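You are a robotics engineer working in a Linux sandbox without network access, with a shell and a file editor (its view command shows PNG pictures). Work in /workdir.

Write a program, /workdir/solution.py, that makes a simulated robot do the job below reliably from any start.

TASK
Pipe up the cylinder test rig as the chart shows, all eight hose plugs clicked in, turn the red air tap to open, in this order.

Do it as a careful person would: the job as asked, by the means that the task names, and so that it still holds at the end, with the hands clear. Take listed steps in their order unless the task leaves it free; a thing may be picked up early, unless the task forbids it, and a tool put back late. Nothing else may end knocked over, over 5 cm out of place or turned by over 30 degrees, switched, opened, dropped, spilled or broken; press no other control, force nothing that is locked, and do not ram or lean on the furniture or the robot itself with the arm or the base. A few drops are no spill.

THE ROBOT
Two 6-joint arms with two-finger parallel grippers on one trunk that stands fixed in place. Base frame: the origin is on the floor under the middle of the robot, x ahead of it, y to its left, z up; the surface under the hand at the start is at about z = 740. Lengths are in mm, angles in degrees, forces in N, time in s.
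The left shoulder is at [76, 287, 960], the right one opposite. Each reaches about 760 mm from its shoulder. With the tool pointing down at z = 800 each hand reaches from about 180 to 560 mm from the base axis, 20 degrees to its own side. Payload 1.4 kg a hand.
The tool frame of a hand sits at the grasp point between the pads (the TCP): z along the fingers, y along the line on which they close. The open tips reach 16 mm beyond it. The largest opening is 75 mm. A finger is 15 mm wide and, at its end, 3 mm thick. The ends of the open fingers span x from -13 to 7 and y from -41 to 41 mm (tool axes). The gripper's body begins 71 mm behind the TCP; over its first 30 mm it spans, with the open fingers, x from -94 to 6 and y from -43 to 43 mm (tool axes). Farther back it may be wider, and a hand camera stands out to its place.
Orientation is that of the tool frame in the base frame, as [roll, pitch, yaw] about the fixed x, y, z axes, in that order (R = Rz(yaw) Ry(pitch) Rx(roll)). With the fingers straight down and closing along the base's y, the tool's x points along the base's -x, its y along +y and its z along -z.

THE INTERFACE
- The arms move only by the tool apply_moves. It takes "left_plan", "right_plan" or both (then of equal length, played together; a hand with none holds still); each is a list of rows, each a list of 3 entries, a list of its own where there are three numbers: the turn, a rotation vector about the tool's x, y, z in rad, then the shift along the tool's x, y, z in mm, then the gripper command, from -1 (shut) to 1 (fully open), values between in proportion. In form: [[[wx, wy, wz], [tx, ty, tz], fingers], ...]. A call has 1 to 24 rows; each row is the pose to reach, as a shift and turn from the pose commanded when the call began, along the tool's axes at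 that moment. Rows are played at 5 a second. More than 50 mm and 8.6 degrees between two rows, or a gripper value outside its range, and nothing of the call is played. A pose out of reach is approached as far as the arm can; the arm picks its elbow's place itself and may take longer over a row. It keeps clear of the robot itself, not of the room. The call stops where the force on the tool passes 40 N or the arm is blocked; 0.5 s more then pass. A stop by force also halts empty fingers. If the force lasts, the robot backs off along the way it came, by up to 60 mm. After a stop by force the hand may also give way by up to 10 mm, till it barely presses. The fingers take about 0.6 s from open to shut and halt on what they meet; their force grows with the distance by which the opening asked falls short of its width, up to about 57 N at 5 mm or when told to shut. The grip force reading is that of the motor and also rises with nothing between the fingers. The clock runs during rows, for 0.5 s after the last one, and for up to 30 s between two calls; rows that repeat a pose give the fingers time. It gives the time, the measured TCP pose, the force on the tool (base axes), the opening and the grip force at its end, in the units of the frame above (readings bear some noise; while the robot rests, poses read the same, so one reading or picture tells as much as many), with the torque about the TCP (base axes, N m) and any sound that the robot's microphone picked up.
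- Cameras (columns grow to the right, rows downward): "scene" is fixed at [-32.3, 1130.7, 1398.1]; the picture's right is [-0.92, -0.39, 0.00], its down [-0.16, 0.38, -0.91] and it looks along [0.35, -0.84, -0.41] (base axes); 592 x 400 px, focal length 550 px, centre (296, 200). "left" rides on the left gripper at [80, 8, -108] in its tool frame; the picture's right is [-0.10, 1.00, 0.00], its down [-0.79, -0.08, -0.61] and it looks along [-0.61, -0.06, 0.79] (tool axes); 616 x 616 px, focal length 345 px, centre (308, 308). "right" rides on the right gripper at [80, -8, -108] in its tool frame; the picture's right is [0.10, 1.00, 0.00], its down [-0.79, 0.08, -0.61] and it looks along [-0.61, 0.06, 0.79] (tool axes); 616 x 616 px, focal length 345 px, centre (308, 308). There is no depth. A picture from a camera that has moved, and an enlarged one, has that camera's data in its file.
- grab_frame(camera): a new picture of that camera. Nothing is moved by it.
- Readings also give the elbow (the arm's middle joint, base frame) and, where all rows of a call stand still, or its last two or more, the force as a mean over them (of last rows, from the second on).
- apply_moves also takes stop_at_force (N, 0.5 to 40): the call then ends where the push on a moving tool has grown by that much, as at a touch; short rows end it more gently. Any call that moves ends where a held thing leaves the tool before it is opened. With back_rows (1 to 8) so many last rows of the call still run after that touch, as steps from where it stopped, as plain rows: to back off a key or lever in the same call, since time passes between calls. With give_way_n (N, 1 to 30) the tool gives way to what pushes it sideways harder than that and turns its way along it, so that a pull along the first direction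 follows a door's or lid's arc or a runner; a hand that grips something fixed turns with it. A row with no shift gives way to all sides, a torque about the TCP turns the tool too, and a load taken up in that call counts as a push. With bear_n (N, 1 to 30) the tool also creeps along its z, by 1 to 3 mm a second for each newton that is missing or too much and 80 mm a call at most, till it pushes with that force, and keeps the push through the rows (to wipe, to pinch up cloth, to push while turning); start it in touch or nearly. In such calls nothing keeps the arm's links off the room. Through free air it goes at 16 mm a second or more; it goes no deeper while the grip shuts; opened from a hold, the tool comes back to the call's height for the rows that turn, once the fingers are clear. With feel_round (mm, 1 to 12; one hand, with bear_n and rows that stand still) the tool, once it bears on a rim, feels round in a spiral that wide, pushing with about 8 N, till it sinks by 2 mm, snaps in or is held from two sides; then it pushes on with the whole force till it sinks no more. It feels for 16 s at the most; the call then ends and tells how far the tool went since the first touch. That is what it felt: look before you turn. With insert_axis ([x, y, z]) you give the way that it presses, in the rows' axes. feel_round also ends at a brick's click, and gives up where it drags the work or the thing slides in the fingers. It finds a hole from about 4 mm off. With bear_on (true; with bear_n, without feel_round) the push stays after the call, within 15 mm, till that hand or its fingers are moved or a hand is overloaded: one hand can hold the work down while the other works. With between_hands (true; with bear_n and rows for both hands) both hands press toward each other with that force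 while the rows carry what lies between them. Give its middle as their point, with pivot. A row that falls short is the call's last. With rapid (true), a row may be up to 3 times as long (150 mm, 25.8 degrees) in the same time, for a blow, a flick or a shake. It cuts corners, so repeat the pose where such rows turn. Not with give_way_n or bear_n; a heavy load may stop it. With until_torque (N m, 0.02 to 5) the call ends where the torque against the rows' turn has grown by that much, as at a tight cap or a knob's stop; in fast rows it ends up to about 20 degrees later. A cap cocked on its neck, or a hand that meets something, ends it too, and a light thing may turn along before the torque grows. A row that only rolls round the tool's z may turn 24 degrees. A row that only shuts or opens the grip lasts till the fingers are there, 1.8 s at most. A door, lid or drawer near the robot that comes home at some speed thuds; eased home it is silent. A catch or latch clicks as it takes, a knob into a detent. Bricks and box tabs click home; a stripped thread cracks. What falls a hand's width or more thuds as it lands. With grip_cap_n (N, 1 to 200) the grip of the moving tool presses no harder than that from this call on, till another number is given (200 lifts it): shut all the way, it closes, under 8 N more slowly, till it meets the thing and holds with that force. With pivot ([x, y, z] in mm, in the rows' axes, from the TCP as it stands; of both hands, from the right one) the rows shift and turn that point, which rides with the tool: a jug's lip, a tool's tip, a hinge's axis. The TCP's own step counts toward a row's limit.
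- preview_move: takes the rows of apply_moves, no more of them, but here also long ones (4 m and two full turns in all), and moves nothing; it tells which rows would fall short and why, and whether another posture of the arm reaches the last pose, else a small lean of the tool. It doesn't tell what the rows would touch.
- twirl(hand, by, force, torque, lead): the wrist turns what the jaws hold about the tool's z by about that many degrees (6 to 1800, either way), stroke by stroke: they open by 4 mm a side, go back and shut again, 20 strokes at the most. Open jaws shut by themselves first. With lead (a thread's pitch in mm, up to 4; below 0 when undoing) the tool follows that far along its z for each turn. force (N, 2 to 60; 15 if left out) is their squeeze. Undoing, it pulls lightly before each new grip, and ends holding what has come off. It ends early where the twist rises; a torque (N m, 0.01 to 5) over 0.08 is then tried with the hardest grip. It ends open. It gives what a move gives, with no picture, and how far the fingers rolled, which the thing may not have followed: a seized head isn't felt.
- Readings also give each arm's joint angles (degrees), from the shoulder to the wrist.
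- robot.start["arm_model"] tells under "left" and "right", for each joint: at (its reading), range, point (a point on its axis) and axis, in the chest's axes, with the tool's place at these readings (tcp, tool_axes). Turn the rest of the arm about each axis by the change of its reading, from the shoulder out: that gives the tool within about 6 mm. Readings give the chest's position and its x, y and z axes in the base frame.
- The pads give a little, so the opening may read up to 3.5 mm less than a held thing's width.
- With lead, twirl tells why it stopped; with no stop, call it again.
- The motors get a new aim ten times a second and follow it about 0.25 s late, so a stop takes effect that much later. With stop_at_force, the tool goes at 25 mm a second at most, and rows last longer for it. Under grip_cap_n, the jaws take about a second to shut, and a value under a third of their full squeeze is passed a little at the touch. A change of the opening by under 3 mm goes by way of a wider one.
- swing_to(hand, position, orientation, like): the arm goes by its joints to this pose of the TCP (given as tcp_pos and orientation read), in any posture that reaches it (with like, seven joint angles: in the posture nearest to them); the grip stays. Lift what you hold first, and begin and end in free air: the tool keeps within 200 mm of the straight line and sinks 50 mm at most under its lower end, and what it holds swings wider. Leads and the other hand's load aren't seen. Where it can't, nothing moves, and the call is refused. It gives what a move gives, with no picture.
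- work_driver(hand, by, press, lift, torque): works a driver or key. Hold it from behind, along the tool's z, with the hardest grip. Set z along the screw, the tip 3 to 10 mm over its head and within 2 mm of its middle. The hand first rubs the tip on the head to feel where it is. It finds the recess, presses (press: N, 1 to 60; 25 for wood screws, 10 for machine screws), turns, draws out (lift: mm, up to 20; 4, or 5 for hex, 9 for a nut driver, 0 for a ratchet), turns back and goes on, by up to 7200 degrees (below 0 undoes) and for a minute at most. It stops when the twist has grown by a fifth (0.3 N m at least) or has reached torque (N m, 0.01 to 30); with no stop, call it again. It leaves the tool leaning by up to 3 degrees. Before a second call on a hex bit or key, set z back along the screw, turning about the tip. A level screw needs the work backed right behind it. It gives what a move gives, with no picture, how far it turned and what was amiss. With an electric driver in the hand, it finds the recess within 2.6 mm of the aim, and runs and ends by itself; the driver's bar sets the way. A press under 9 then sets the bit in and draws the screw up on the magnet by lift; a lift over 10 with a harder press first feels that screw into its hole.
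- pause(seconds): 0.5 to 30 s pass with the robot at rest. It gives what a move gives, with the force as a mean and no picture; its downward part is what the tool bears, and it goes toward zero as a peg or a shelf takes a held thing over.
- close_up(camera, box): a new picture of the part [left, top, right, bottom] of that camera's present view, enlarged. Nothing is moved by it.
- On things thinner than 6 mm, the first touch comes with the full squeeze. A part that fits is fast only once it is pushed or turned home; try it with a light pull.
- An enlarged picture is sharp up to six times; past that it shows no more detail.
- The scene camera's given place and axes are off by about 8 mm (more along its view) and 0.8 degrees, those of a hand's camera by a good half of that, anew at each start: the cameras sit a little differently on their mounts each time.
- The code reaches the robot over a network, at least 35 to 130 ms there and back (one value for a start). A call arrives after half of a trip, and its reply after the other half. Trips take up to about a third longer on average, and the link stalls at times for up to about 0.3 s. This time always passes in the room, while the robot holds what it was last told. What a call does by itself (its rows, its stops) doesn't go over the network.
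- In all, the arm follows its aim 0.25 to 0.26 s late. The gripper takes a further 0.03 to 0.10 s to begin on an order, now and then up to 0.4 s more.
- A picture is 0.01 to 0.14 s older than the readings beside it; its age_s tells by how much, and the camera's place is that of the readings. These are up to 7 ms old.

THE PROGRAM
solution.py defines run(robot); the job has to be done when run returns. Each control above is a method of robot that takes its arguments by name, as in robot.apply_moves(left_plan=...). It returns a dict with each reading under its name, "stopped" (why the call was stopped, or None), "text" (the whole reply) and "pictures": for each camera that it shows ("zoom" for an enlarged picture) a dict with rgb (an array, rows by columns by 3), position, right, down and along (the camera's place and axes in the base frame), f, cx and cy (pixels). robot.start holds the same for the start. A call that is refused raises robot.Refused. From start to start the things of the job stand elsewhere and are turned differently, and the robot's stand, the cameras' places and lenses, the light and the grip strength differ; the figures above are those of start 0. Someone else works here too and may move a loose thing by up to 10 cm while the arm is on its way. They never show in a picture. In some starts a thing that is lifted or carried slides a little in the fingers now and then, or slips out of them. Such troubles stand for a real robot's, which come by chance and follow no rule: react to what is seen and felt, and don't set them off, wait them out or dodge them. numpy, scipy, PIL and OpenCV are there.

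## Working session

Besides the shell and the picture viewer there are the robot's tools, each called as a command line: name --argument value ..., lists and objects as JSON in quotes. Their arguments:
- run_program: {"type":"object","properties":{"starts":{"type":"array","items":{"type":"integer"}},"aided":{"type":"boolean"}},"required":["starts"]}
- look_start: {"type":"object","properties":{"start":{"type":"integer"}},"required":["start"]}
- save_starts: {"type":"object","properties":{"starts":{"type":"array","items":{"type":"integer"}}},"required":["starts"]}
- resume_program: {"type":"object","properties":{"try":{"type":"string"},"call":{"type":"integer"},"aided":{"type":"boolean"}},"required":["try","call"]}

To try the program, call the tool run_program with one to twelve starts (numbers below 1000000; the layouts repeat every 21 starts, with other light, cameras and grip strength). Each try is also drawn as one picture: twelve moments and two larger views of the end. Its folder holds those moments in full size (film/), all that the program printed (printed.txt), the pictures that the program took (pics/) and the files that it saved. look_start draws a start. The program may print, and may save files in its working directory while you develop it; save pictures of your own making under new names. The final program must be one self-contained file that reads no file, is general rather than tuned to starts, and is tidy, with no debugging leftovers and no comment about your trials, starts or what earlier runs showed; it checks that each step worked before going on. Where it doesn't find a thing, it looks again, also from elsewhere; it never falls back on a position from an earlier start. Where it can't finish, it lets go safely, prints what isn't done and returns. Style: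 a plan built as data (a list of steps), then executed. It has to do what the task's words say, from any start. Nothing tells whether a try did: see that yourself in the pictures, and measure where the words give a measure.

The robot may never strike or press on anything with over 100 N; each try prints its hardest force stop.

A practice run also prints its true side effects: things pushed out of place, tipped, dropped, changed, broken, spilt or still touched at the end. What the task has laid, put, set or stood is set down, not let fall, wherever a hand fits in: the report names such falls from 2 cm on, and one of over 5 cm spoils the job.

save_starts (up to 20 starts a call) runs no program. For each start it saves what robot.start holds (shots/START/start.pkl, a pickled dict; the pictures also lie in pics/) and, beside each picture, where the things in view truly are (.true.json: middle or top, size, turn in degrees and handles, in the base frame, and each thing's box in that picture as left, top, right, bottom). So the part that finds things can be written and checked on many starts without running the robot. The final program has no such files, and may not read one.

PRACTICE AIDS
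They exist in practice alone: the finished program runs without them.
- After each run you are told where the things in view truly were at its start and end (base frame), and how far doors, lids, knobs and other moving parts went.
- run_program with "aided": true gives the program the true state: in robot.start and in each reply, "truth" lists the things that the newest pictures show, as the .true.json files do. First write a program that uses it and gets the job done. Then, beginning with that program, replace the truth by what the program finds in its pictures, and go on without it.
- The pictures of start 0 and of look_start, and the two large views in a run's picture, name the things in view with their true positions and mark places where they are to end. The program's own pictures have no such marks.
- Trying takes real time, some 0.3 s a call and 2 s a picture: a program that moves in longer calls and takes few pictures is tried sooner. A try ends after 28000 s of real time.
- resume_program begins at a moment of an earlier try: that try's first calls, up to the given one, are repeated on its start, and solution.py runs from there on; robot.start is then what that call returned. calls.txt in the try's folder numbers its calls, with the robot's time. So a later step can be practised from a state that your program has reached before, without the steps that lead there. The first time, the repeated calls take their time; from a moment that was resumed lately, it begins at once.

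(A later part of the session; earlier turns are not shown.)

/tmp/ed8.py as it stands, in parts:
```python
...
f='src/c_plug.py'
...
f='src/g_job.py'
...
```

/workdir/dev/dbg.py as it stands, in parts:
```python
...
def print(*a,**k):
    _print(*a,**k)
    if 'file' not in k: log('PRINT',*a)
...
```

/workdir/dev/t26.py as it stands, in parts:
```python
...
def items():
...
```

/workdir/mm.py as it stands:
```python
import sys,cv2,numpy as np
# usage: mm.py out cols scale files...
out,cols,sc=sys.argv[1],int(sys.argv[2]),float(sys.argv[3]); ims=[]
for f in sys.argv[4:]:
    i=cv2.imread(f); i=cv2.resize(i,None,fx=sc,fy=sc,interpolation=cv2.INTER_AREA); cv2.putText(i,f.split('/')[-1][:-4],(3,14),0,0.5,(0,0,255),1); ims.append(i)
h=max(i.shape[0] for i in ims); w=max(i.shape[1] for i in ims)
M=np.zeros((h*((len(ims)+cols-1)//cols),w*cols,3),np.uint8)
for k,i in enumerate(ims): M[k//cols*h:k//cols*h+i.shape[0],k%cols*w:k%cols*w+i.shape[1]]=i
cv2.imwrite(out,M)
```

run_program --starts '[20,66,67,71,73,75,78,79,81,82]'

```text
start 20: the program ran to its end; ended at 775 s after 529 calls; force stops 0; side effects: none; picture: runs/044_start20/film.png
truly, at the start (base frame, mm): yellow air hose middle [546.0, 352.0, 744.0]; yellow hose plug middle [466.0, 404.0, 748.0], turned 74.0 degrees; yellow hose plug middle [451.0, 352.0, 748.0], turned 74.0 degrees; blue air hose middle [437.0, 276.0, 744.0]; blue hose plug middle [345.0, 298.0, 748.0], turned 93.0 degrees; blue hose plug middle [347.0, 244.0, 748.0], turned 93.0 degrees; yellow air hose middle [446.0, -184.0, 744.0]; yellow hose plug middle [376.0, -129.0, 748.0], turned 58.0 degrees; yellow hose plug middle [348.0, -174.0, 748.0], turned 58.0 degrees; blue air hose middle [587.0, -212.0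, 744.0]; blue hose plug middle [492.0, -224.0, 748.0], turned 114.0 degrees; blue hose plug middle [514.0, -274.0, 748.0], turned 113.0 degrees; red air tap middle [566.0, -55.0, 796.0], turned to 0.0 degrees (shut 0.0, open -90.0); valve bonnet middle [381.0, -422.0, 767.0], turned 90.0 degrees; valve bonnet middle [444.0, -420.0, 767.0], turned 85.0 degrees; valve bonnet middle [504.0, -422.0, 767.0], turned 91.0 degrees
truly, at the end (base frame, mm): yellow air hose middle [540.0, 124.0, 895.0]; yellow hose plug middle [569.0, 170.0, 806.0], turned 27.0 degrees; yellow hose plug middle [494.0, 85.0, 806.0], turned 131.0 degrees; blue air hose middle [538.0, 148.0, 895.0]; blue hose plug middle [494.0, 175.0, 806.0], turned 25.0 degrees; blue hose plug middle [569.0, 120.0, 807.0], turned 96.0 degrees; yellow air hose middle [487.0, 64.0, 890.0]; yellow hose plug middle [419.0, 35.0, 806.0], turned 148.0 degrees; yellow hose plug middle [569.0, 70.0, 806.0], turned 133.0 degrees; blue air hose middle [494.0, -11.0, 890.0]; blue hose plug middle [419.0, -55.0, 806.0], turned 159.0 degrees; blue hose plug middle [569.0, 20.0, 806.0], turned -180.0 degrees; red air tap middle [569.0, -52.0, 796.0], turned to -90.0 degrees (shut 0.0, open -90.0); valve bonnet middle [381.0, -422.0, 767.0], turned 90.0 degrees; valve body middle [380.0, -487.0, 764.0], turned -83.0 degrees; valve bonnet middle [444.0, -420.0, 767.0], turned 85.0 degrees
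truly, parts that move: red air tap turns from 0 (shut) to -90 (open) degrees: 0 at the start, -90 to 0 on the way, -90 at the end
blue hose into C: the blue plug has slipped out of the fingers
blue hose into C: the blue plug has slipped out of the fingers
The rig is piped up and the tap is open.

start 66: the program ran to its end; ended at 939 s after 597 calls; force stops 0; side effects: none; picture: runs/044_start66/film.png
truly, at the start (base frame, mm): yellow air hose middle [502.0, 327.0, 744.0]; yellow hose plug middle [428.0, 390.0, 748.0], turned 65.0 degrees; yellow hose plug middle [409.0, 340.0, 748.0], turned 65.0 degrees; blue air hose middle [540.0, 259.0, 747.0]; blue hose plug middle [454.0, 296.0, 749.0], turned 84.0 degrees; blue hose plug middle [444.0, 244.0, 748.0], turned 83.0 degrees; yellow air hose middle [497.0, -135.0, 744.0]; yellow hose plug middle [401.0, -135.0, 748.0], turned 106.0 degrees; yellow hose plug middle [416.0, -187.0, 748.0], turned 106.0 degrees; blue air hose middle [475.0, -297.0, 744.0]; blue hose plug middle [390.0, -256.0, 748.0], turned 80.0 degrees; blue hose plug middle [381.0, -309.0, 748.0], turned 80.0 degrees; red air tap middle [566.0, -55.0, 796.0], turned to 0.0 degrees (shut 0.0, open -90.0); valve bonnet middle [381.0, -422.0, 767.0], turned 90.0 degrees
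truly, at the end (base frame, mm): yellow air hose middle [539.0, 124.0, 895.0]; yellow hose plug middle [569.0, 170.0, 806.0], turned 27.0 degrees; yellow hose plug middle [494.0, 85.0, 806.0], turned 132.0 degrees; blue air hose middle [531.0, 150.0, 895.0]; blue hose plug middle [569.0, 120.0, 806.0], turned -86.0 degrees; blue hose plug middle [494.0, 175.0, 806.0], turned -155.0 degrees; yellow air hose middle [494.0, 58.0, 892.0]; yellow hose plug middle [419.0, 35.0, 806.0], turned 148.0 degrees; yellow hose plug middle [569.0, 70.0, 806.0], turned 158.0 degrees; blue air hose middle [494.0, -11.0, 890.0]; blue hose plug middle [419.0, -55.0, 806.0], turned 160.0 degrees; blue hose plug middle [569.0, 20.0, 806.0], turned -180.0 degrees; red air tap middle [569.0, -52.0, 796.0], turned to -90.0 degrees (shut 0.0, open -90.0); valve bonnet middle [381.0, -422.0, 767.0], turned 90.0 degrees; valve body middle [380.0, -487.0, 764.0], turned -83.0 degrees; valve bonnet middle [444.0, -420.0, 767.0], turned 85.0 degrees
truly, parts that move: red air tap turns from 0 (shut) to -90 (open) degrees: 0 at the start, -90 to 0 on the way, -90 at the end
The rig is piped up and the tap is open.

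start 67: the program ran to its end; ended at 602 s after 432 calls; force stops 0; side effects: none; picture: runs/044_start67/film.png
truly, at the start (base frame, mm): yellow air hose middle [456.0, 268.0, 744.0]; yellow hose plug middle [384.0, 330.0, 748.0], turned 65.0 degrees; yellow hose plug middle [362.0, 281.0, 748.0], turned 65.0 degrees; blue air hose middle [380.0, 272.0, 749.0]; blue hose plug middle [288.0, 263.0, 748.0], turned 110.0 degrees; blue hose plug middle [306.0, 212.0, 748.0], turned 110.0 degrees; yellow air hose middle [390.0, -194.0, 744.0]; yellow hose plug middle [297.0, -172.0, 748.0], turned 93.0 degrees; yellow hose plug middle [300.0, -226.0, 748.0], turned 93.0 degrees; blue air hose middle [424.0, -355.0, 744.0]; blue hose plug middle [359.0, -286.0, 748.0], turned 60.0 degrees; blue hose plug middle [332.0, -332.0, 748.0], turned 60.0 degrees; red air tap middle [466.0, -105.0, 796.0], turned to 0.0 degrees (shut 0.0, open -90.0); piping chart middle [630.0, 23.0, 873.0], turned -88.0 degrees
truly, at the end (base frame, mm): yellow air hose middle [432.0, 85.0, 895.0]; yellow hose plug middle [469.0, 120.0, 806.0], turned 46.0 degrees; yellow hose plug middle [394.0, 35.0, 806.0], turned 127.0 degrees; blue air hose middle [446.0, 90.0, 890.0]; blue hose plug middle [394.0, 124.0, 806.0], turned 26.0 degrees; blue hose plug middle [469.0, 70.0, 806.0], turned 93.0 degrees; yellow air hose middle [394.0, 7.0, 892.0]; yellow hose plug middle [319.0, -15.0, 806.0], turned 148.0 degrees; yellow hose plug middle [468.0, 20.0, 806.0], turned 159.0 degrees; blue air hose middle [394.0, -61.0, 890.0]; blue hose plug middle [320.0, -105.0, 807.0], turned 160.0 degrees; blue hose plug middle [469.0, -30.0, 806.0], turned 178.0 degrees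; red air tap middle [469.0, -102.0, 796.0], turned to -90.0 degrees (shut 0.0, open -90.0); valve bonnet middle [281.0, -472.0, 767.0], turned 90.0 degrees; valve bonnet middle [344.0, -470.0, 767.0], turned 85.0 degrees; valve bonnet middle [404.0, -472.0, 767.0], turned 91.0 degrees
truly, parts that move: red air tap turns from 0 (shut) to -90 (open) degrees: 0 at the start, -90 to 0 on the way, -90 at the end
yellow hose into B: the yellow plug has slipped out of the fingers
The rig is piped up and the tap is open.

start 71: the program ran to its end; ended at 655 s after 449 calls; force stops 0; side effects: none; picture: runs/044_start71/film.png
truly, at the start (base frame, mm): yellow air hose middle [425.0, 253.0, 744.0]; yellow hose plug middle [349.0, 304.0, 748.0], turned 66.0 degrees; yellow hose plug middle [327.0, 255.0, 748.0], turned 66.0 degrees; blue air hose middle [492.0, 190.0, 744.0]; blue hose plug middle [399.0, 209.0, 748.0], turned 95.0 degrees; blue hose plug middle [403.0, 156.0, 748.0], turned 94.0 degrees; yellow air hose middle [506.0, -245.0, 744.0]; yellow hose plug middle [411.0, -239.0, 748.0], turned 103.0 degrees; yellow hose plug middle [423.0, -292.0, 748.0], turned 103.0 degrees; blue air hose middle [507.0, -395.0, 744.0]; blue hose plug middle [414.0, -376.0, 748.0], turned 95.0 degrees; blue hose plug middle [419.0, -429.0, 748.0], turned 94.0 degrees; red air tap middle [516.0, -155.0, 796.0], turned to 0.0 degrees (shut 0.0, open -90.0); blue t-shirt middle [268.0, 553.0, 766.0], its own corners (two of the hem, then the upper outer ends) [[379.0, 500.0, 742.0], [257.0, 477.0, 742.0], [361.0, 623.0, 751.0], [355.0, 425.0, 741.0]], the middle of its top edge [167.0, 519.0, 743.0], 17% lying open; valve bonnet middle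 [331.0, -522.0, 767.0], turned 90.0 degrees; valve bonnet middle [394.0, -519.0, 767.0], turned 85.0 degrees
truly, at the end (base frame, mm): yellow air hose middle [491.0, 30.0, 895.0]; yellow hose plug middle [519.0, 70.0, 806.0], turned 26.0 degrees; yellow hose plug middle [444.0, -15.0, 806.0], turned 127.0 degrees; blue air hose middle [489.0, 47.0, 894.0]; blue hose plug middle [445.0, 75.0, 807.0], turned 27.0 degrees; blue hose plug middle [519.0, 20.0, 806.0], turned 82.0 degrees; yellow air hose middle [445.0, -42.0, 892.0]; yellow hose plug middle [370.0, -65.0, 807.0], turned 149.0 degrees; yellow hose plug middle [519.0, -30.0, 806.0], turned 158.0 degrees; blue air hose middle [444.0, -111.0, 890.0]; blue hose plug middle [369.0, -155.0, 806.0], turned 160.0 degrees; blue hose plug middle [519.0, -80.0, 806.0], turned -179.0 degrees; red air tap middle [519.0, -152.0, 796.0], turned to -90.0 degrees (shut 0.0, open -90.0); valve bonnet middle [331.0, -522.0, 767.0], turned 90.0 degrees; blue t-shirt middle [268.0, 553.0, 766.0], its own corners (two of the hem, then the upper outer ends) [[379.0, 500.0, 742.0], [257.0, 477.0, 742.0], [361.0, 623.0, 751.0], [355.0, 425.0, 741.0]], the middle of its top edge [167.0, 519.0, 743.0], 17% lying open; valve bonnet middle [394.0, -519.0, 767.0], turned 85.0 degrees
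truly, parts that move: red air tap turns from 0 (shut) to -90 (open) degrees: 0 at the start, -90 to 0 on the way, -90 at the end
The rig is piped up and the tap is open.

start 73: the program ran to its end; ended at 665 s after 477 calls; force stops 0; side effects: none; picture: runs/044_start73/film.png
truly, at the start (base frame, mm): yellow air hose middle [523.0, 259.0, 744.0]; yellow hose plug middle [429.0, 278.0, 748.0], turned 95.0 degrees; yellow hose plug middle [434.0, 224.0, 748.0], turned 95.0 degrees; blue air hose middle [430.0, 164.0, 744.0]; blue hose plug middle [341.0, 197.0, 748.0], turned 86.0 degrees; blue hose plug middle [337.0, 144.0, 748.0], turned 86.0 degrees; yellow air hose middle [385.0, -246.0, 744.0]; yellow hose plug middle [291.0, -228.0, 748.0], turned 96.0 degrees; yellow hose plug middle [297.0, -281.0, 748.0], turned 95.0 degrees; blue air hose middle [515.0, -419.0, 744.0]; blue hose plug middle [452.0, -348.0, 748.0], turned 56.0 degrees; blue hose plug middle [422.0, -393.0, 748.0], turned 56.0 degrees; red air tap middle [516.0, -155.0, 796.0], turned to 0.0 degrees (shut 0.0, open -90.0); blue t-shirt middle [268.0, 553.0, 766.0], its own corners (two of the hem, then the upper outer ends) [[379.0, 500.0, 742.0], [258.0, 477.0, 742.0], [361.0, 623.0, 751.0], [355.0, 425.0, 741.0]], the middle of its top edge [167.0, 519.0, 743.0], 17% lying open; folded green t-shirt middle [578.0, 541.0, 769.0], turned -89.0 degrees; piping chart middle [681.0, -35.0, 873.0], turned -87.0 degrees
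truly, at the end (base frame, mm): yellow air hose middle [489.0, 24.0, 895.0]; yellow hose plug middle [519.0, 70.0, 806.0], turned 25.0 degrees; yellow hose plug middle [444.0, -15.0, 806.0], turned 128.0 degrees; blue air hose middle [489.0, 49.0, 894.0]; blue hose plug middle [444.0, 75.0, 806.0], turned 27.0 degrees; blue hose plug middle [519.0, 20.0, 806.0], turned 93.0 degrees; yellow air hose middle [445.0, -43.0, 892.0]; yellow hose plug middle [369.0, -65.0, 806.0], turned 148.0 degrees; yellow hose plug middle [519.0, -30.0, 806.0], turned 158.0 degrees; blue air hose middle [444.0, -110.0, 890.0]; blue hose plug middle [370.0, -155.0, 807.0], turned 160.0 degrees; blue hose plug middle [519.0, -80.0, 806.0], turned -178.0 degrees; red air tap middle [519.0, -152.0, 796.0], turned to -90.0 degrees (shut 0.0, open -90.0); valve bonnet middle [331.0, -522.0, 767.0], turned 90.0 degrees; valve bonnet middle [394.0, -520.0, 767.0], turned 85.0 degrees; valve bonnet middle [454.0, -522.0, 767.0], turned 91.0 degrees
truly, parts that move: red air tap turns from 0 (shut) to -90 (open) degrees: 0 at the start, -90 to 0 on the way, -90 at the end
yellow hose into D: stopped in row 10 (right hand): the held thing left the tool; the commanded pose is now the measured one
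The rig is piped up and the tap is open.

start 75: the program ran to its end; ended at 695 s after 485 calls; force stops 0; side effects: none; picture: runs/044_start75/film.png
truly, at the start (base frame, mm): yellow air hose middle [483.0, 401.0, 744.0]; yellow hose plug middle [398.0, 441.0, 748.0], turned 78.0 degrees; yellow hose plug middle [386.0, 388.0, 748.0], turned 78.0 degrees; blue air hose middle [563.0, 313.0, 744.0]; blue hose plug middle [481.0, 362.0, 748.0], turned 76.0 degrees; blue hose plug middle [468.0, 310.0, 748.0], turned 75.0 degrees; yellow air hose middle [548.0, -81.0, 745.0]; yellow hose plug middle [453.0, -85.0, 748.0], turned 109.0 degrees; yellow hose plug middle [468.0, -133.0, 748.0], turned 107.0 degrees; blue air hose middle [434.0, -91.0, 744.0]; blue hose plug middle [339.0, -95.0, 748.0], turned 109.0 degrees; blue hose plug middle [356.0, -146.0, 748.0], turned 108.0 degrees; red air tap middle [566.0, -5.0, 796.0], turned to 0.0 degrees (shut 0.0, open -90.0); valve bonnet middle [381.0, -372.0, 767.0], turned 90.0 degrees; valve bonnet middle [444.0, -370.0, 767.0], turned 85.0 degrees; valve bonnet middle [504.0, -372.0, 767.0], turned 91.0 degrees
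truly, at the end (base frame, mm): yellow air hose middle [540.0, 177.0, 895.0]; yellow hose plug middle [569.0, 220.0, 806.0], turned 26.0 degrees; yellow hose plug middle [494.0, 135.0, 806.0], turned 131.0 degrees; blue air hose middle [538.0, 198.0, 894.0]; blue hose plug middle [494.0, 225.0, 806.0], turned 25.0 degrees; blue hose plug middle [569.0, 170.0, 806.0], turned 97.0 degrees; yellow air hose middle [494.0, 109.0, 892.0]; yellow hose plug middle [420.0, 85.0, 806.0], turned 148.0 degrees; yellow hose plug middle [568.0, 120.0, 806.0], turned 161.0 degrees; blue air hose middle [493.0, 38.0, 890.0]; blue hose plug middle [419.0, -5.0, 806.0], turned 161.0 degrees; blue hose plug middle [569.0, 70.0, 806.0], turned -179.0 degrees; red air tap middle [569.0, -2.0, 796.0], turned to -90.0 degrees (shut 0.0, open -90.0); valve bonnet middle [381.0, -372.0, 767.0], turned 90.0 degrees; valve body middle [380.0, -437.0, 764.0], turned -83.0 degrees; valve bonnet middle [444.0, -370.0, 767.0], turned 85.0 degrees
truly, parts that move: red air tap turns from 0 (shut) to -90 (open) degrees: 0 at the start, -90 to 0 on the way, -90 at the end
The rig is piped up and the tap is open.

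start 78: the program ran to its end; ended at 711 s after 491 calls; force stops 0; side effects: none; picture: runs/044_start78/film.png
truly, at the start (base frame, mm): yellow air hose middle [553.0, 347.0, 744.0]; yellow hose plug middle [468.0, 390.0, 748.0], turned 80.0 degrees; yellow hose plug middle [458.0, 337.0, 748.0], turned 79.0 degrees; blue air hose middle [457.0, 277.0, 744.0]; blue hose plug middle [362.0, 283.0, 748.0], turned 103.0 degrees; blue hose plug middle [374.0, 230.0, 748.0], turned 103.0 degrees; yellow air hose middle [564.0, -199.0, 744.0]; yellow hose plug middle [490.0, -138.0, 748.0], turned 67.0 degrees; yellow hose plug middle [469.0, -187.0, 748.0], turned 66.0 degrees; blue air hose middle [556.0, -314.0, 744.0]; blue hose plug middle [479.0, -257.0, 748.0], turned 70.0 degrees; blue hose plug middle [460.0, -308.0, 748.0], turned 69.0 degrees; red air tap middle [566.0, -55.0, 796.0], turned to 0.0 degrees (shut 0.0, open -90.0); valve bonnet middle [381.0, -422.0, 767.0], turned 90.0 degrees; valve body middle [380.0, -487.0, 764.0], turned -83.0 degrees; valve bonnet middle [444.0, -420.0, 767.0], turned 85.0 degrees
truly, at the end (base frame, mm): yellow air hose middle [539.0, 124.0, 895.0]; yellow hose plug middle [569.0, 170.0, 806.0], turned 28.0 degrees; yellow hose plug middle [494.0, 85.0, 806.0], turned 133.0 degrees; blue air hose middle [538.0, 149.0, 895.0]; blue hose plug middle [494.0, 175.0, 806.0], turned 27.0 degrees; blue hose plug middle [569.0, 120.0, 806.0], turned 110.0 degrees; yellow air hose middle [495.0, 58.0, 892.0]; yellow hose plug middle [419.0, 35.0, 806.0], turned 147.0 degrees; yellow hose plug middle [569.0, 70.0, 806.0], turned 162.0 degrees; blue air hose middle [494.0, -11.0, 890.0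]; blue hose plug middle [419.0, -55.0, 806.0], turned 160.0 degrees; blue hose plug middle [569.0, 20.0, 806.0], turned 179.0 degrees; red air tap middle [569.0, -52.0, 796.0], turned to -90.0 degrees (shut 0.0, open -90.0); valve bonnet middle [381.0, -422.0, 767.0], turned 90.0 degrees; valve body middle [380.0, -487.0, 764.0], turned -83.0 degrees; valve bonnet middle [444.0, -420.0, 767.0], turned 85.0 degrees
truly, parts that move: red air tap turns from 0 (shut) to -90 (open) degrees: 0 at the start, -90 to 0 on the way, -90 at the end
The rig is piped up and the tap is open.

start 79: the program ran to its end; ended at 699 s after 484 calls; force stops 0; side effects: none; picture: runs/044_start79/film.png
truly, at the start (base frame, mm): yellow air hose middle [427.0, 312.0, 744.0]; yellow hose plug middle [334.0, 334.0, 748.0], turned 93.0 degrees; yellow hose plug middle [337.0, 280.0, 748.0], turned 93.0 degrees; blue air hose middle [565.0, 285.0, 744.0]; blue hose plug middle [471.0, 268.0, 748.0], turned 117.0 degrees; blue hose plug middle [496.0, 220.0, 748.0], turned 117.0 degrees; yellow air hose middle [528.0, -215.0, 744.0]; yellow hose plug middle [438.0, -182.0, 748.0], turned 86.0 degrees; yellow hose plug middle [434.0, -236.0, 748.0], turned 86.0 degrees; blue air hose middle [481.0, -291.0, 744.0]; blue hose plug middle [386.0, -286.0, 748.0], turned 103.0 degrees; blue hose plug middle [398.0, -338.0, 748.0], turned 103.0 degrees; red air tap middle [566.0, -105.0, 796.0], turned to 0.0 degrees (shut 0.0, open -90.0); valve bonnet middle [381.0, -472.0, 767.0], turned 90.0 degrees; valve body middle [380.0, -537.0, 764.0], turned -83.0 degrees; valve bonnet middle [444.0, -469.0, 767.0], turned 85.0 degrees
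truly, at the end (base frame, mm): yellow air hose middle [539.0, 74.0, 895.0]; yellow hose plug middle [569.0, 120.0, 806.0], turned 26.0 degrees; yellow hose plug middle [494.0, 35.0, 806.0], turned 132.0 degrees; blue air hose middle [538.0, 98.0, 894.0]; blue hose plug middle [494.0, 125.0, 806.0], turned 26.0 degrees; blue hose plug middle [569.0, 70.0, 806.0], turned 94.0 degrees; yellow air hose middle [495.0, 8.0, 892.0]; yellow hose plug middle [419.0, -15.0, 806.0], turned 147.0 degrees; yellow hose plug middle [569.0, 20.0, 806.0], turned 157.0 degrees; blue air hose middle [495.0, -61.0, 891.0]; blue hose plug middle [420.0, -105.0, 807.0], turned 160.0 degrees; blue hose plug middle [569.0, -30.0, 806.0], turned -178.0 degrees; red air tap middle [569.0, -102.0, 796.0], turned to -90.0 degrees (shut 0.0, open -90.0); valve bonnet middle [381.0, -472.0, 767.0], turned 90.0 degrees; valve bonnet middle [444.0, -469.0, 767.0], turned 85.0 degrees; valve body middle [380.0, -537.0, 764.0], turned -83.0 degrees
truly, parts that move: red air tap turns from 0 (shut) to -90 (open) degrees: 0 at the start, -90 to 0 on the way, -90 at the end
The rig is piped up and the tap is open.

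start 81: the program ran to its end; ended at 756 s after 533 calls; force stops 0; side effects: none; picture: runs/044_start81/film.png
truly, at the start (base frame, mm): yellow air hose middle [551.0, 288.0, 744.0]; yellow hose plug middle [462.0, 324.0, 748.0], turned 84.0 degrees; yellow hose plug middle [457.0, 270.0, 748.0], turned 84.0 degrees; blue air hose middle [415.0, 193.0, 744.0]; blue hose plug middle [338.0, 190.0, 748.0], turned 90.0 degrees; blue hose plug middle [338.0, 136.0, 748.0], turned 91.0 degrees; yellow air hose middle [430.0, -171.0, 755.0]; yellow hose plug middle [340.0, -142.0, 748.0], turned 100.0 degrees; yellow hose plug middle [349.0, -195.0, 748.0], turned 99.0 degrees; blue air hose middle [511.0, -249.0, 744.0]; blue hose plug middle [428.0, -202.0, 748.0], turned 76.0 degrees; blue hose plug middle [415.0, -255.0, 748.0], turned 76.0 degrees; red air tap middle [566.0, -105.0, 796.0], turned to 0.0 degrees (shut 0.0, open -90.0)
truly, at the end (base frame, mm): yellow air hose middle [536.0, 80.0, 896.0]; yellow hose plug middle [569.0, 120.0, 806.0], turned 27.0 degrees; yellow hose plug middle [494.0, 35.0, 806.0], turned 130.0 degrees; blue air hose middle [558.0, 108.0, 871.0]; blue hose plug middle [495.0, 125.0, 806.0], turned 26.0 degrees; blue hose plug middle [569.0, 70.0, 806.0], turned 55.0 degrees; yellow air hose middle [500.0, -10.0, 887.0]; yellow hose plug middle [419.0, -15.0, 806.0], turned 145.0 degrees; yellow hose plug middle [568.0, 20.0, 806.0], turned 156.0 degrees; blue air hose middle [493.0, -61.0, 890.0]; blue hose plug middle [419.0, -105.0, 806.0], turned 159.0 degrees; blue hose plug middle [568.0, -30.0, 806.0], turned -163.0 degrees; red air tap middle [569.0, -102.0, 796.0], turned to -90.0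 degrees (shut 0.0, open -90.0); valve bonnet middle [381.0, -472.0, 767.0], turned 90.0 degrees; valve bonnet middle [444.0, -469.0, 767.0], turned 85.0 degrees; valve body middle [380.0, -537.0, 764.0], turned -83.0 degrees
truly, parts that move: red air tap turns from 0 (shut) to -90 (open) degrees: 0 at the start, -90 to 0 on the way, -90 at the end
blue hose into 2: the free blue plug had to be moved first
The rig is piped up and the tap is open.

start 82: the program ran to its end; ended at 628 s after 459 calls; force stops 0; side effects: none; picture: runs/044_start82/film.png
truly, at the start (base frame, mm): yellow air hose middle [494.0, 320.0, 744.0]; yellow hose plug middle [401.0, 343.0, 748.0], turned 93.0 degrees; yellow hose plug middle [403.0, 289.0, 748.0], turned 93.0 degrees; blue air hose middle [470.0, 204.0, 744.0]; blue hose plug middle [385.0, 247.0, 748.0], turned 80.0 degrees; blue hose plug middle [376.0, 194.0, 748.0], turned 80.0 degrees; yellow air hose middle [523.0, -172.0, 744.0]; yellow hose plug middle [424.0, -185.0, 748.0], turned 126.0 degrees; yellow hose plug middle [456.0, -228.0, 748.0], turned 126.0 degrees; blue air hose middle [454.0, -287.0, 744.0]; blue hose plug middle [364.0, -318.0, 748.0], turned 125.0 degrees; blue hose plug middle [395.0, -362.0, 748.0], turned 125.0 degrees; red air tap middle [516.0, -105.0, 796.0], turned to 0.0 degrees (shut 0.0, open -90.0); valve bonnet middle [331.0, -472.0, 767.0], turned 90.0 degrees; valve bonnet middle [394.0, -469.0, 767.0], turned 85.0 degrees; valve bonnet middle [454.0, -472.0, 767.0], turned 92.0 degrees
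truly, at the end (base frame, mm): yellow air hose middle [490.0, 75.0, 895.0]; yellow hose plug middle [519.0, 120.0, 806.0], turned 28.0 degrees; yellow hose plug middle [444.0, 35.0, 806.0], turned 131.0 degrees; blue air hose middle [490.0, 97.0, 895.0]; blue hose plug middle [445.0, 125.0, 807.0], turned 28.0 degrees; blue hose plug middle [519.0, 70.0, 806.0], turned 93.0 degrees; yellow air hose middle [454.0, 3.0, 891.0]; yellow hose plug middle [369.0, -15.0, 807.0], turned 146.0 degrees; yellow hose plug middle [519.0, 20.0, 806.0], turned 163.0 degrees; blue air hose middle [444.0, -61.0, 890.0]; blue hose plug middle [369.0, -105.0, 806.0], turned 160.0 degrees; blue hose plug middle [519.0, -30.0, 806.0], turned -179.0 degrees; red air tap middle [519.0, -102.0, 796.0], turned to -90.0 degrees (shut 0.0, open -90.0); valve bonnet middle [331.0, -472.0, 767.0], turned 90.0 degrees; valve bonnet middle [394.0, -469.0, 767.0], turned 85.0 degrees; valve body middle [330.0, -537.0, 764.0], turned -83.0 degrees
truly, parts that move: red air tap turns from 0 (shut) to -90 (open) degrees: 0 at the start, -90 to 0 on the way, -90 at the end
The rig is piped up and the tap is open.
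```

```bash
cd /workdir && md5sum solution.py final_044.py && ls runs/044_start20 runs/044_start20/film && for s in 20 66 67 71 73 75 78 79 81 82; do echo "== $s"; cat runs/044_start$s/printed.txt; grep -v -E 'apply_moves$|pause$|grab_frame$|close_up$' runs/044_start$s/calls.txt | cut -c1-160 | head -20; done
```

```text
809b6f4cddb963936f4b614b530e2046  solution.py
809b6f4cddb963936f4b614b530e2046  final_044.py
runs/044_start20:
calls.txt
film
film.png
pics
printed.txt
solution.py

runs/044_start20/film:
00_0s.png
01_40s.png
02_65s.png
03_102s.png
04_148s.png
05_186s.png
06_262s.png
07_325s.png
08_449s.png
09_623s.png
10_691s.png
11_775s.png
== 20
blue hose into C: the blue plug has slipped out of the fingers
blue hose into C: the blue plug has slipped out of the fingers
The rig is piped up and the tap is open.
== 66
The rig is piped up and the tap is open.
== 67
yellow hose into B: the yellow plug has slipped out of the fingers
The rig is piped up and the tap is open.
== 71
The rig is piped up and the tap is open.
== 73
yellow hose into D: stopped in row 10 (right hand): the held thing left the tool; the commanded pose is now the measured one
The rig is piped up and the tap is open.
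== 75
The rig is piped up and the tap is open.
== 78
The rig is piped up and the tap is open.
== 79
The rig is piped up and the tap is open.
== 81
blue hose into 2: the free blue plug had to be moved first
The rig is piped up and the tap is open.
== 82
The rig is piped up and the tap is open.
```

View /workdir/runs/044_start20/film.png

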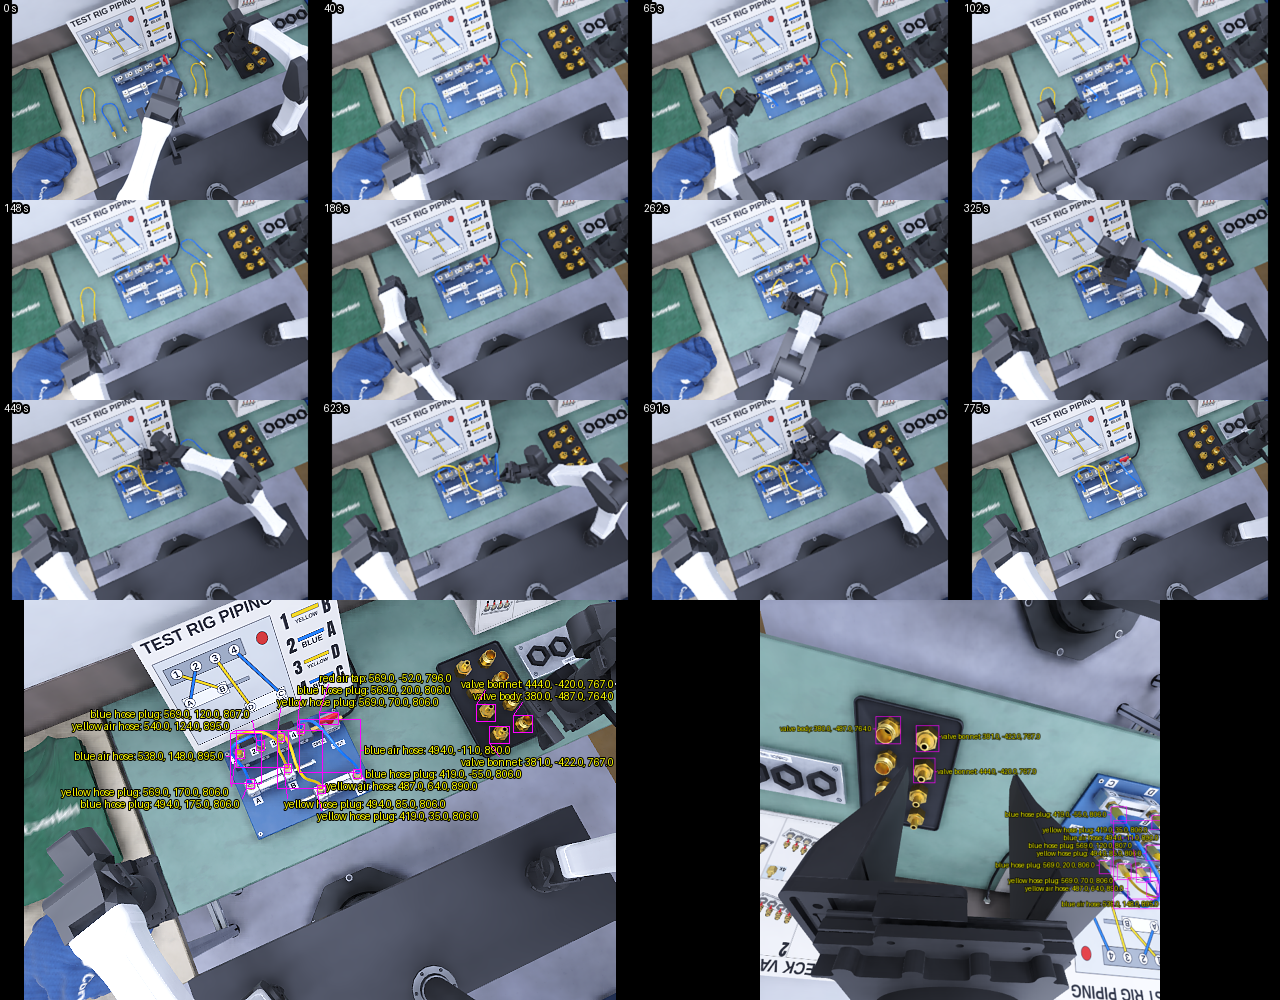

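```bash
cd /workdir && cat > /tmp/chk.py <<'EOF'
import numpy as np
S={"1":(0,225,'y'),"2":(0,175,'b'),"3":(0,125,'y'),"4":(0,75,'b'),"A":(-75,230,'b'),"B":(-75,140,'y'),"C":(-150,0,'b'),"D":(-150,90,'y')}
# rig origin, then the four hoses' reported end positions
E={
20:((569,-55),[('y',569,170,806,494,85,806),('b',494,175,806,569,120,807),('y',419,35,806,569,70,806),('b',419,-55,806,569,20,806)]),
66:((569,-55),[('y',569,170,806,494,85,806),('b',569,120,806,494,175,806),('y',419,35,806,569,70,806),('b',419,-55,806,569,20,806)]),
67:((469,-105),[('y',469,120,806,394,35,806),('b',394,124,806,469,70,806),('y',319,-15,806,468,20,806),('b',320,-105,807,469,-30,806)]),
71:((519,-155),[('y',519,70,806,444,-15,806),('b',445,75,807,519,20,806),('y',370,-65,807,519,-30,806),('b',369,-155,806,519,-80,806)]),
73:((519,-155),[('y',519,70,806,444,-15,806),('b',444,75,806,519,20,806),('y',369,-65,806,519,-30,806),('b',370,-155,807,519,-80,806)]),
75:((569,-5),[('y',569,220,806,494,135,806),('b',494,225,806,569,170,806),('y',420,85,806,568,120,806),('b',419,-5,806,569,70,806)]),
78:((569,-55),[('y',569,170,806,494,85,806),('b',494,175,806,569,120,806),('y',419,35,806,569,70,806),('b',419,-55,806,569,20,806)]),
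79:((569,-105),[('y',569,120,806,494,35,806),('b',494,125,806,569,70,806),('y',419,-15,806,569,20,806),('b',420,-105,807,569,-30,806)]),
81:((569,-105),[('y',569,120,806,494,35,806),('b',495,125,806,569,70,806),('y',419,-15,806,568,20,806),('b',419,-105,806,568,-30,806)]),
82:((519,-105),[('y',519,120,806,444,35,806),('b',445,125,807,519,70,806),('y',369,-15,807,519,20,806),('b',369,-105,806,519,-30,806)])}
for s,(o,H) in E.items():
    out=[];worst=0
    for c,*v in H:
        n=''
        for p in (v[:3],v[3:]):
            k=min(S,key=lambda k:np.hypot(p[0]-o[0]-S[k][0],p[1]-o[1]-S[k][1])); worst=max(worst,np.hypot(p[0]-o[0]-S[k][0],p[1]-o[1]-S[k][1]),abs(p[2]-806)); n+=k; assert S[k][2]==c
        out.append(''.join(sorted(n))+c)
    print(s,sorted(out),'worst',worst)
EOF
python3 /tmp/chk.py
cat > /tmp/sel.py <<'EOF'
import glob,json,sys
a=[];b=[]
for s in (20,66,67,71,73,75,78,79,81,82):
    fs=sorted(glob.glob(f'/workdir/runs/044_start{s}/pics/*.png'),key=lambda f:int(f.split('/')[-1].split('_')[0]))
    tail=[f.split('/')[-1] for f in fs[-14:]]
    print(s,len(fs),tail,file=sys.stderr)
EOF
python3 /tmp/sel.py
```

```text
20 ['1By', '2Ab', '3Dy', '4Cb'] worst 1
66 ['1By', '2Ab', '3Dy', '4Cb'] worst 0
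67 ['1By', '2Ab', '3Dy', '4Cb'] worst 1.0
71 ['1By', '2Ab', '3Dy', '4Cb'] worst 1.0
73 ['1By', '2Ab', '3Dy', '4Cb'] worst 1.0
75 ['1By', '2Ab', '3Dy', '4Cb'] worst 1.0
78 ['1By', '2Ab', '3Dy', '4Cb'] worst 0
79 ['1By', '2Ab', '3Dy', '4Cb'] worst 1.0
81 ['1By', '2Ab', '3Dy', '4Cb'] worst 1.0
82 ['1By', '2Ab', '3Dy', '4Cb'] worst 1.020 117 ['496_right.png', '497_zoom.png', '512_right.png', '513_zoom.png', '537_right.png', '540_right.png', '543_right.png', '546_right.png', '551_right.png', '552_zoom.png', '565_right.png', '566_zoom.png', '579_right.png', '580_zoom.png']
66 145 ['571_right.png', '572_zoom.png', '586_right.png', '587_zoom.png', '607_right.png', '610_right.png', '613_right.png', '617_right.png', '621_right.png', '622_zoom.png', '637_right.png', '638_zoom.png', '651_right.png', '652_zoom.png']
67 103 ['403_right.png', '404_zoom.png', '416_right.png', '417_zoom.png', '437_right.png', '441_right.png', '444_right.png', '447_right.png', '451_right.png', '452_zoom.png', '465_right.png', '466_zoom.png', '477_right.png', '478_zoom.png']
71 104 ['421_right.png', '422_zoom.png', '436_right.png', '437_zoom.png', '456_right.png', '459_right.png', '462_right.png', '465_right.png', '470_right.png', '471_zoom.png', '482_right.png', '483_zoom.png', '496_right.png', '497_zoom.png']
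73 107 ['447_right.png', '448_zoom.png', '461_right.png', '462_zoom.png', '484_right.png', '487_right.png', '491_right.png', '494_right.png', '498_right.png', '499_zoom.png', '512_right.png', '513_zoom.png', '524_right.png', '525_zoom.png']
75 106 ['449_right.png', '450_zoom.png', '462_right.png', '463_zoom.png', '487_right.png', '490_right.png', '494_right.png', '497_right.png', '501_right.png', '502_zoom.png', '517_right.png', '518_zoom.png', '532_right.png', '533_zoom.png']
78 111 ['459_right.png', '460_zoom.png', '475_right.png', '476_zoom.png', '496_right.png', '499_right.png', '502_right.png', '505_right.png', '509_right.png', '510_zoom.png', '523_right.png', '524_zoom.png', '538_right.png', '539_zoom.png']
79 111 ['452_right.png', '453_zoom.png', '467_right.png', '468_zoom.png', '487_right.png', '490_right.png', '493_right.png', '496_right.png', '501_right.png', '502_zoom.png', '516_right.png', '517_zoom.png', '533_right.png', '534_zoom.png']
81 121 ['504_right.png', '505_zoom.png', '518_right.png', '519_zoom.png', '542_right.png', '545_right.png', '548_right.png', '551_right.png', '556_right.png', '557_zoom.png', '569_right.png', '570_zoom.png', '584_right.png', '585_zoom.png']
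82 106 ['433_right.png', '434_zoom.png', '447_right.png', '448_zoom.png', '465_right.png', '468_right.png', '471_right.png', '474_right.png', '478_right.png', '479_zoom.png', '491_right.png', '492_zoom.png', '505_right.png', '506_zoom.png']
```

```bash
cd /workdir && A=""; B=""; for s in 20 66 67 71 73 75 78 79 81 82; do A="$A $(ls runs/044_start$s/pics/*.png | sort -t/ -k4 -n | tail -10 | head -1)"; B="$B $(ls runs/044_start$s/pics/*.png | sort -t/ -k4 -n | tail -2 | head -1)"; done; python3 mm.py view/a.png 5 0.62 $A; python3 mm.py view/b.png 5 0.62 $B; echo $A
```

```text
runs/044_start20/pics/537_right.png runs/044_start66/pics/607_right.png runs/044_start67/pics/437_right.png runs/044_start71/pics/456_right.png runs/044_start73/pics/484_right.png runs/044_start75/pics/487_right.png runs/044_start78/pics/496_right.png runs/044_start79/pics/487_right.png runs/044_start81/pics/542_right.png runs/044_start82/pics/465_right.png
```

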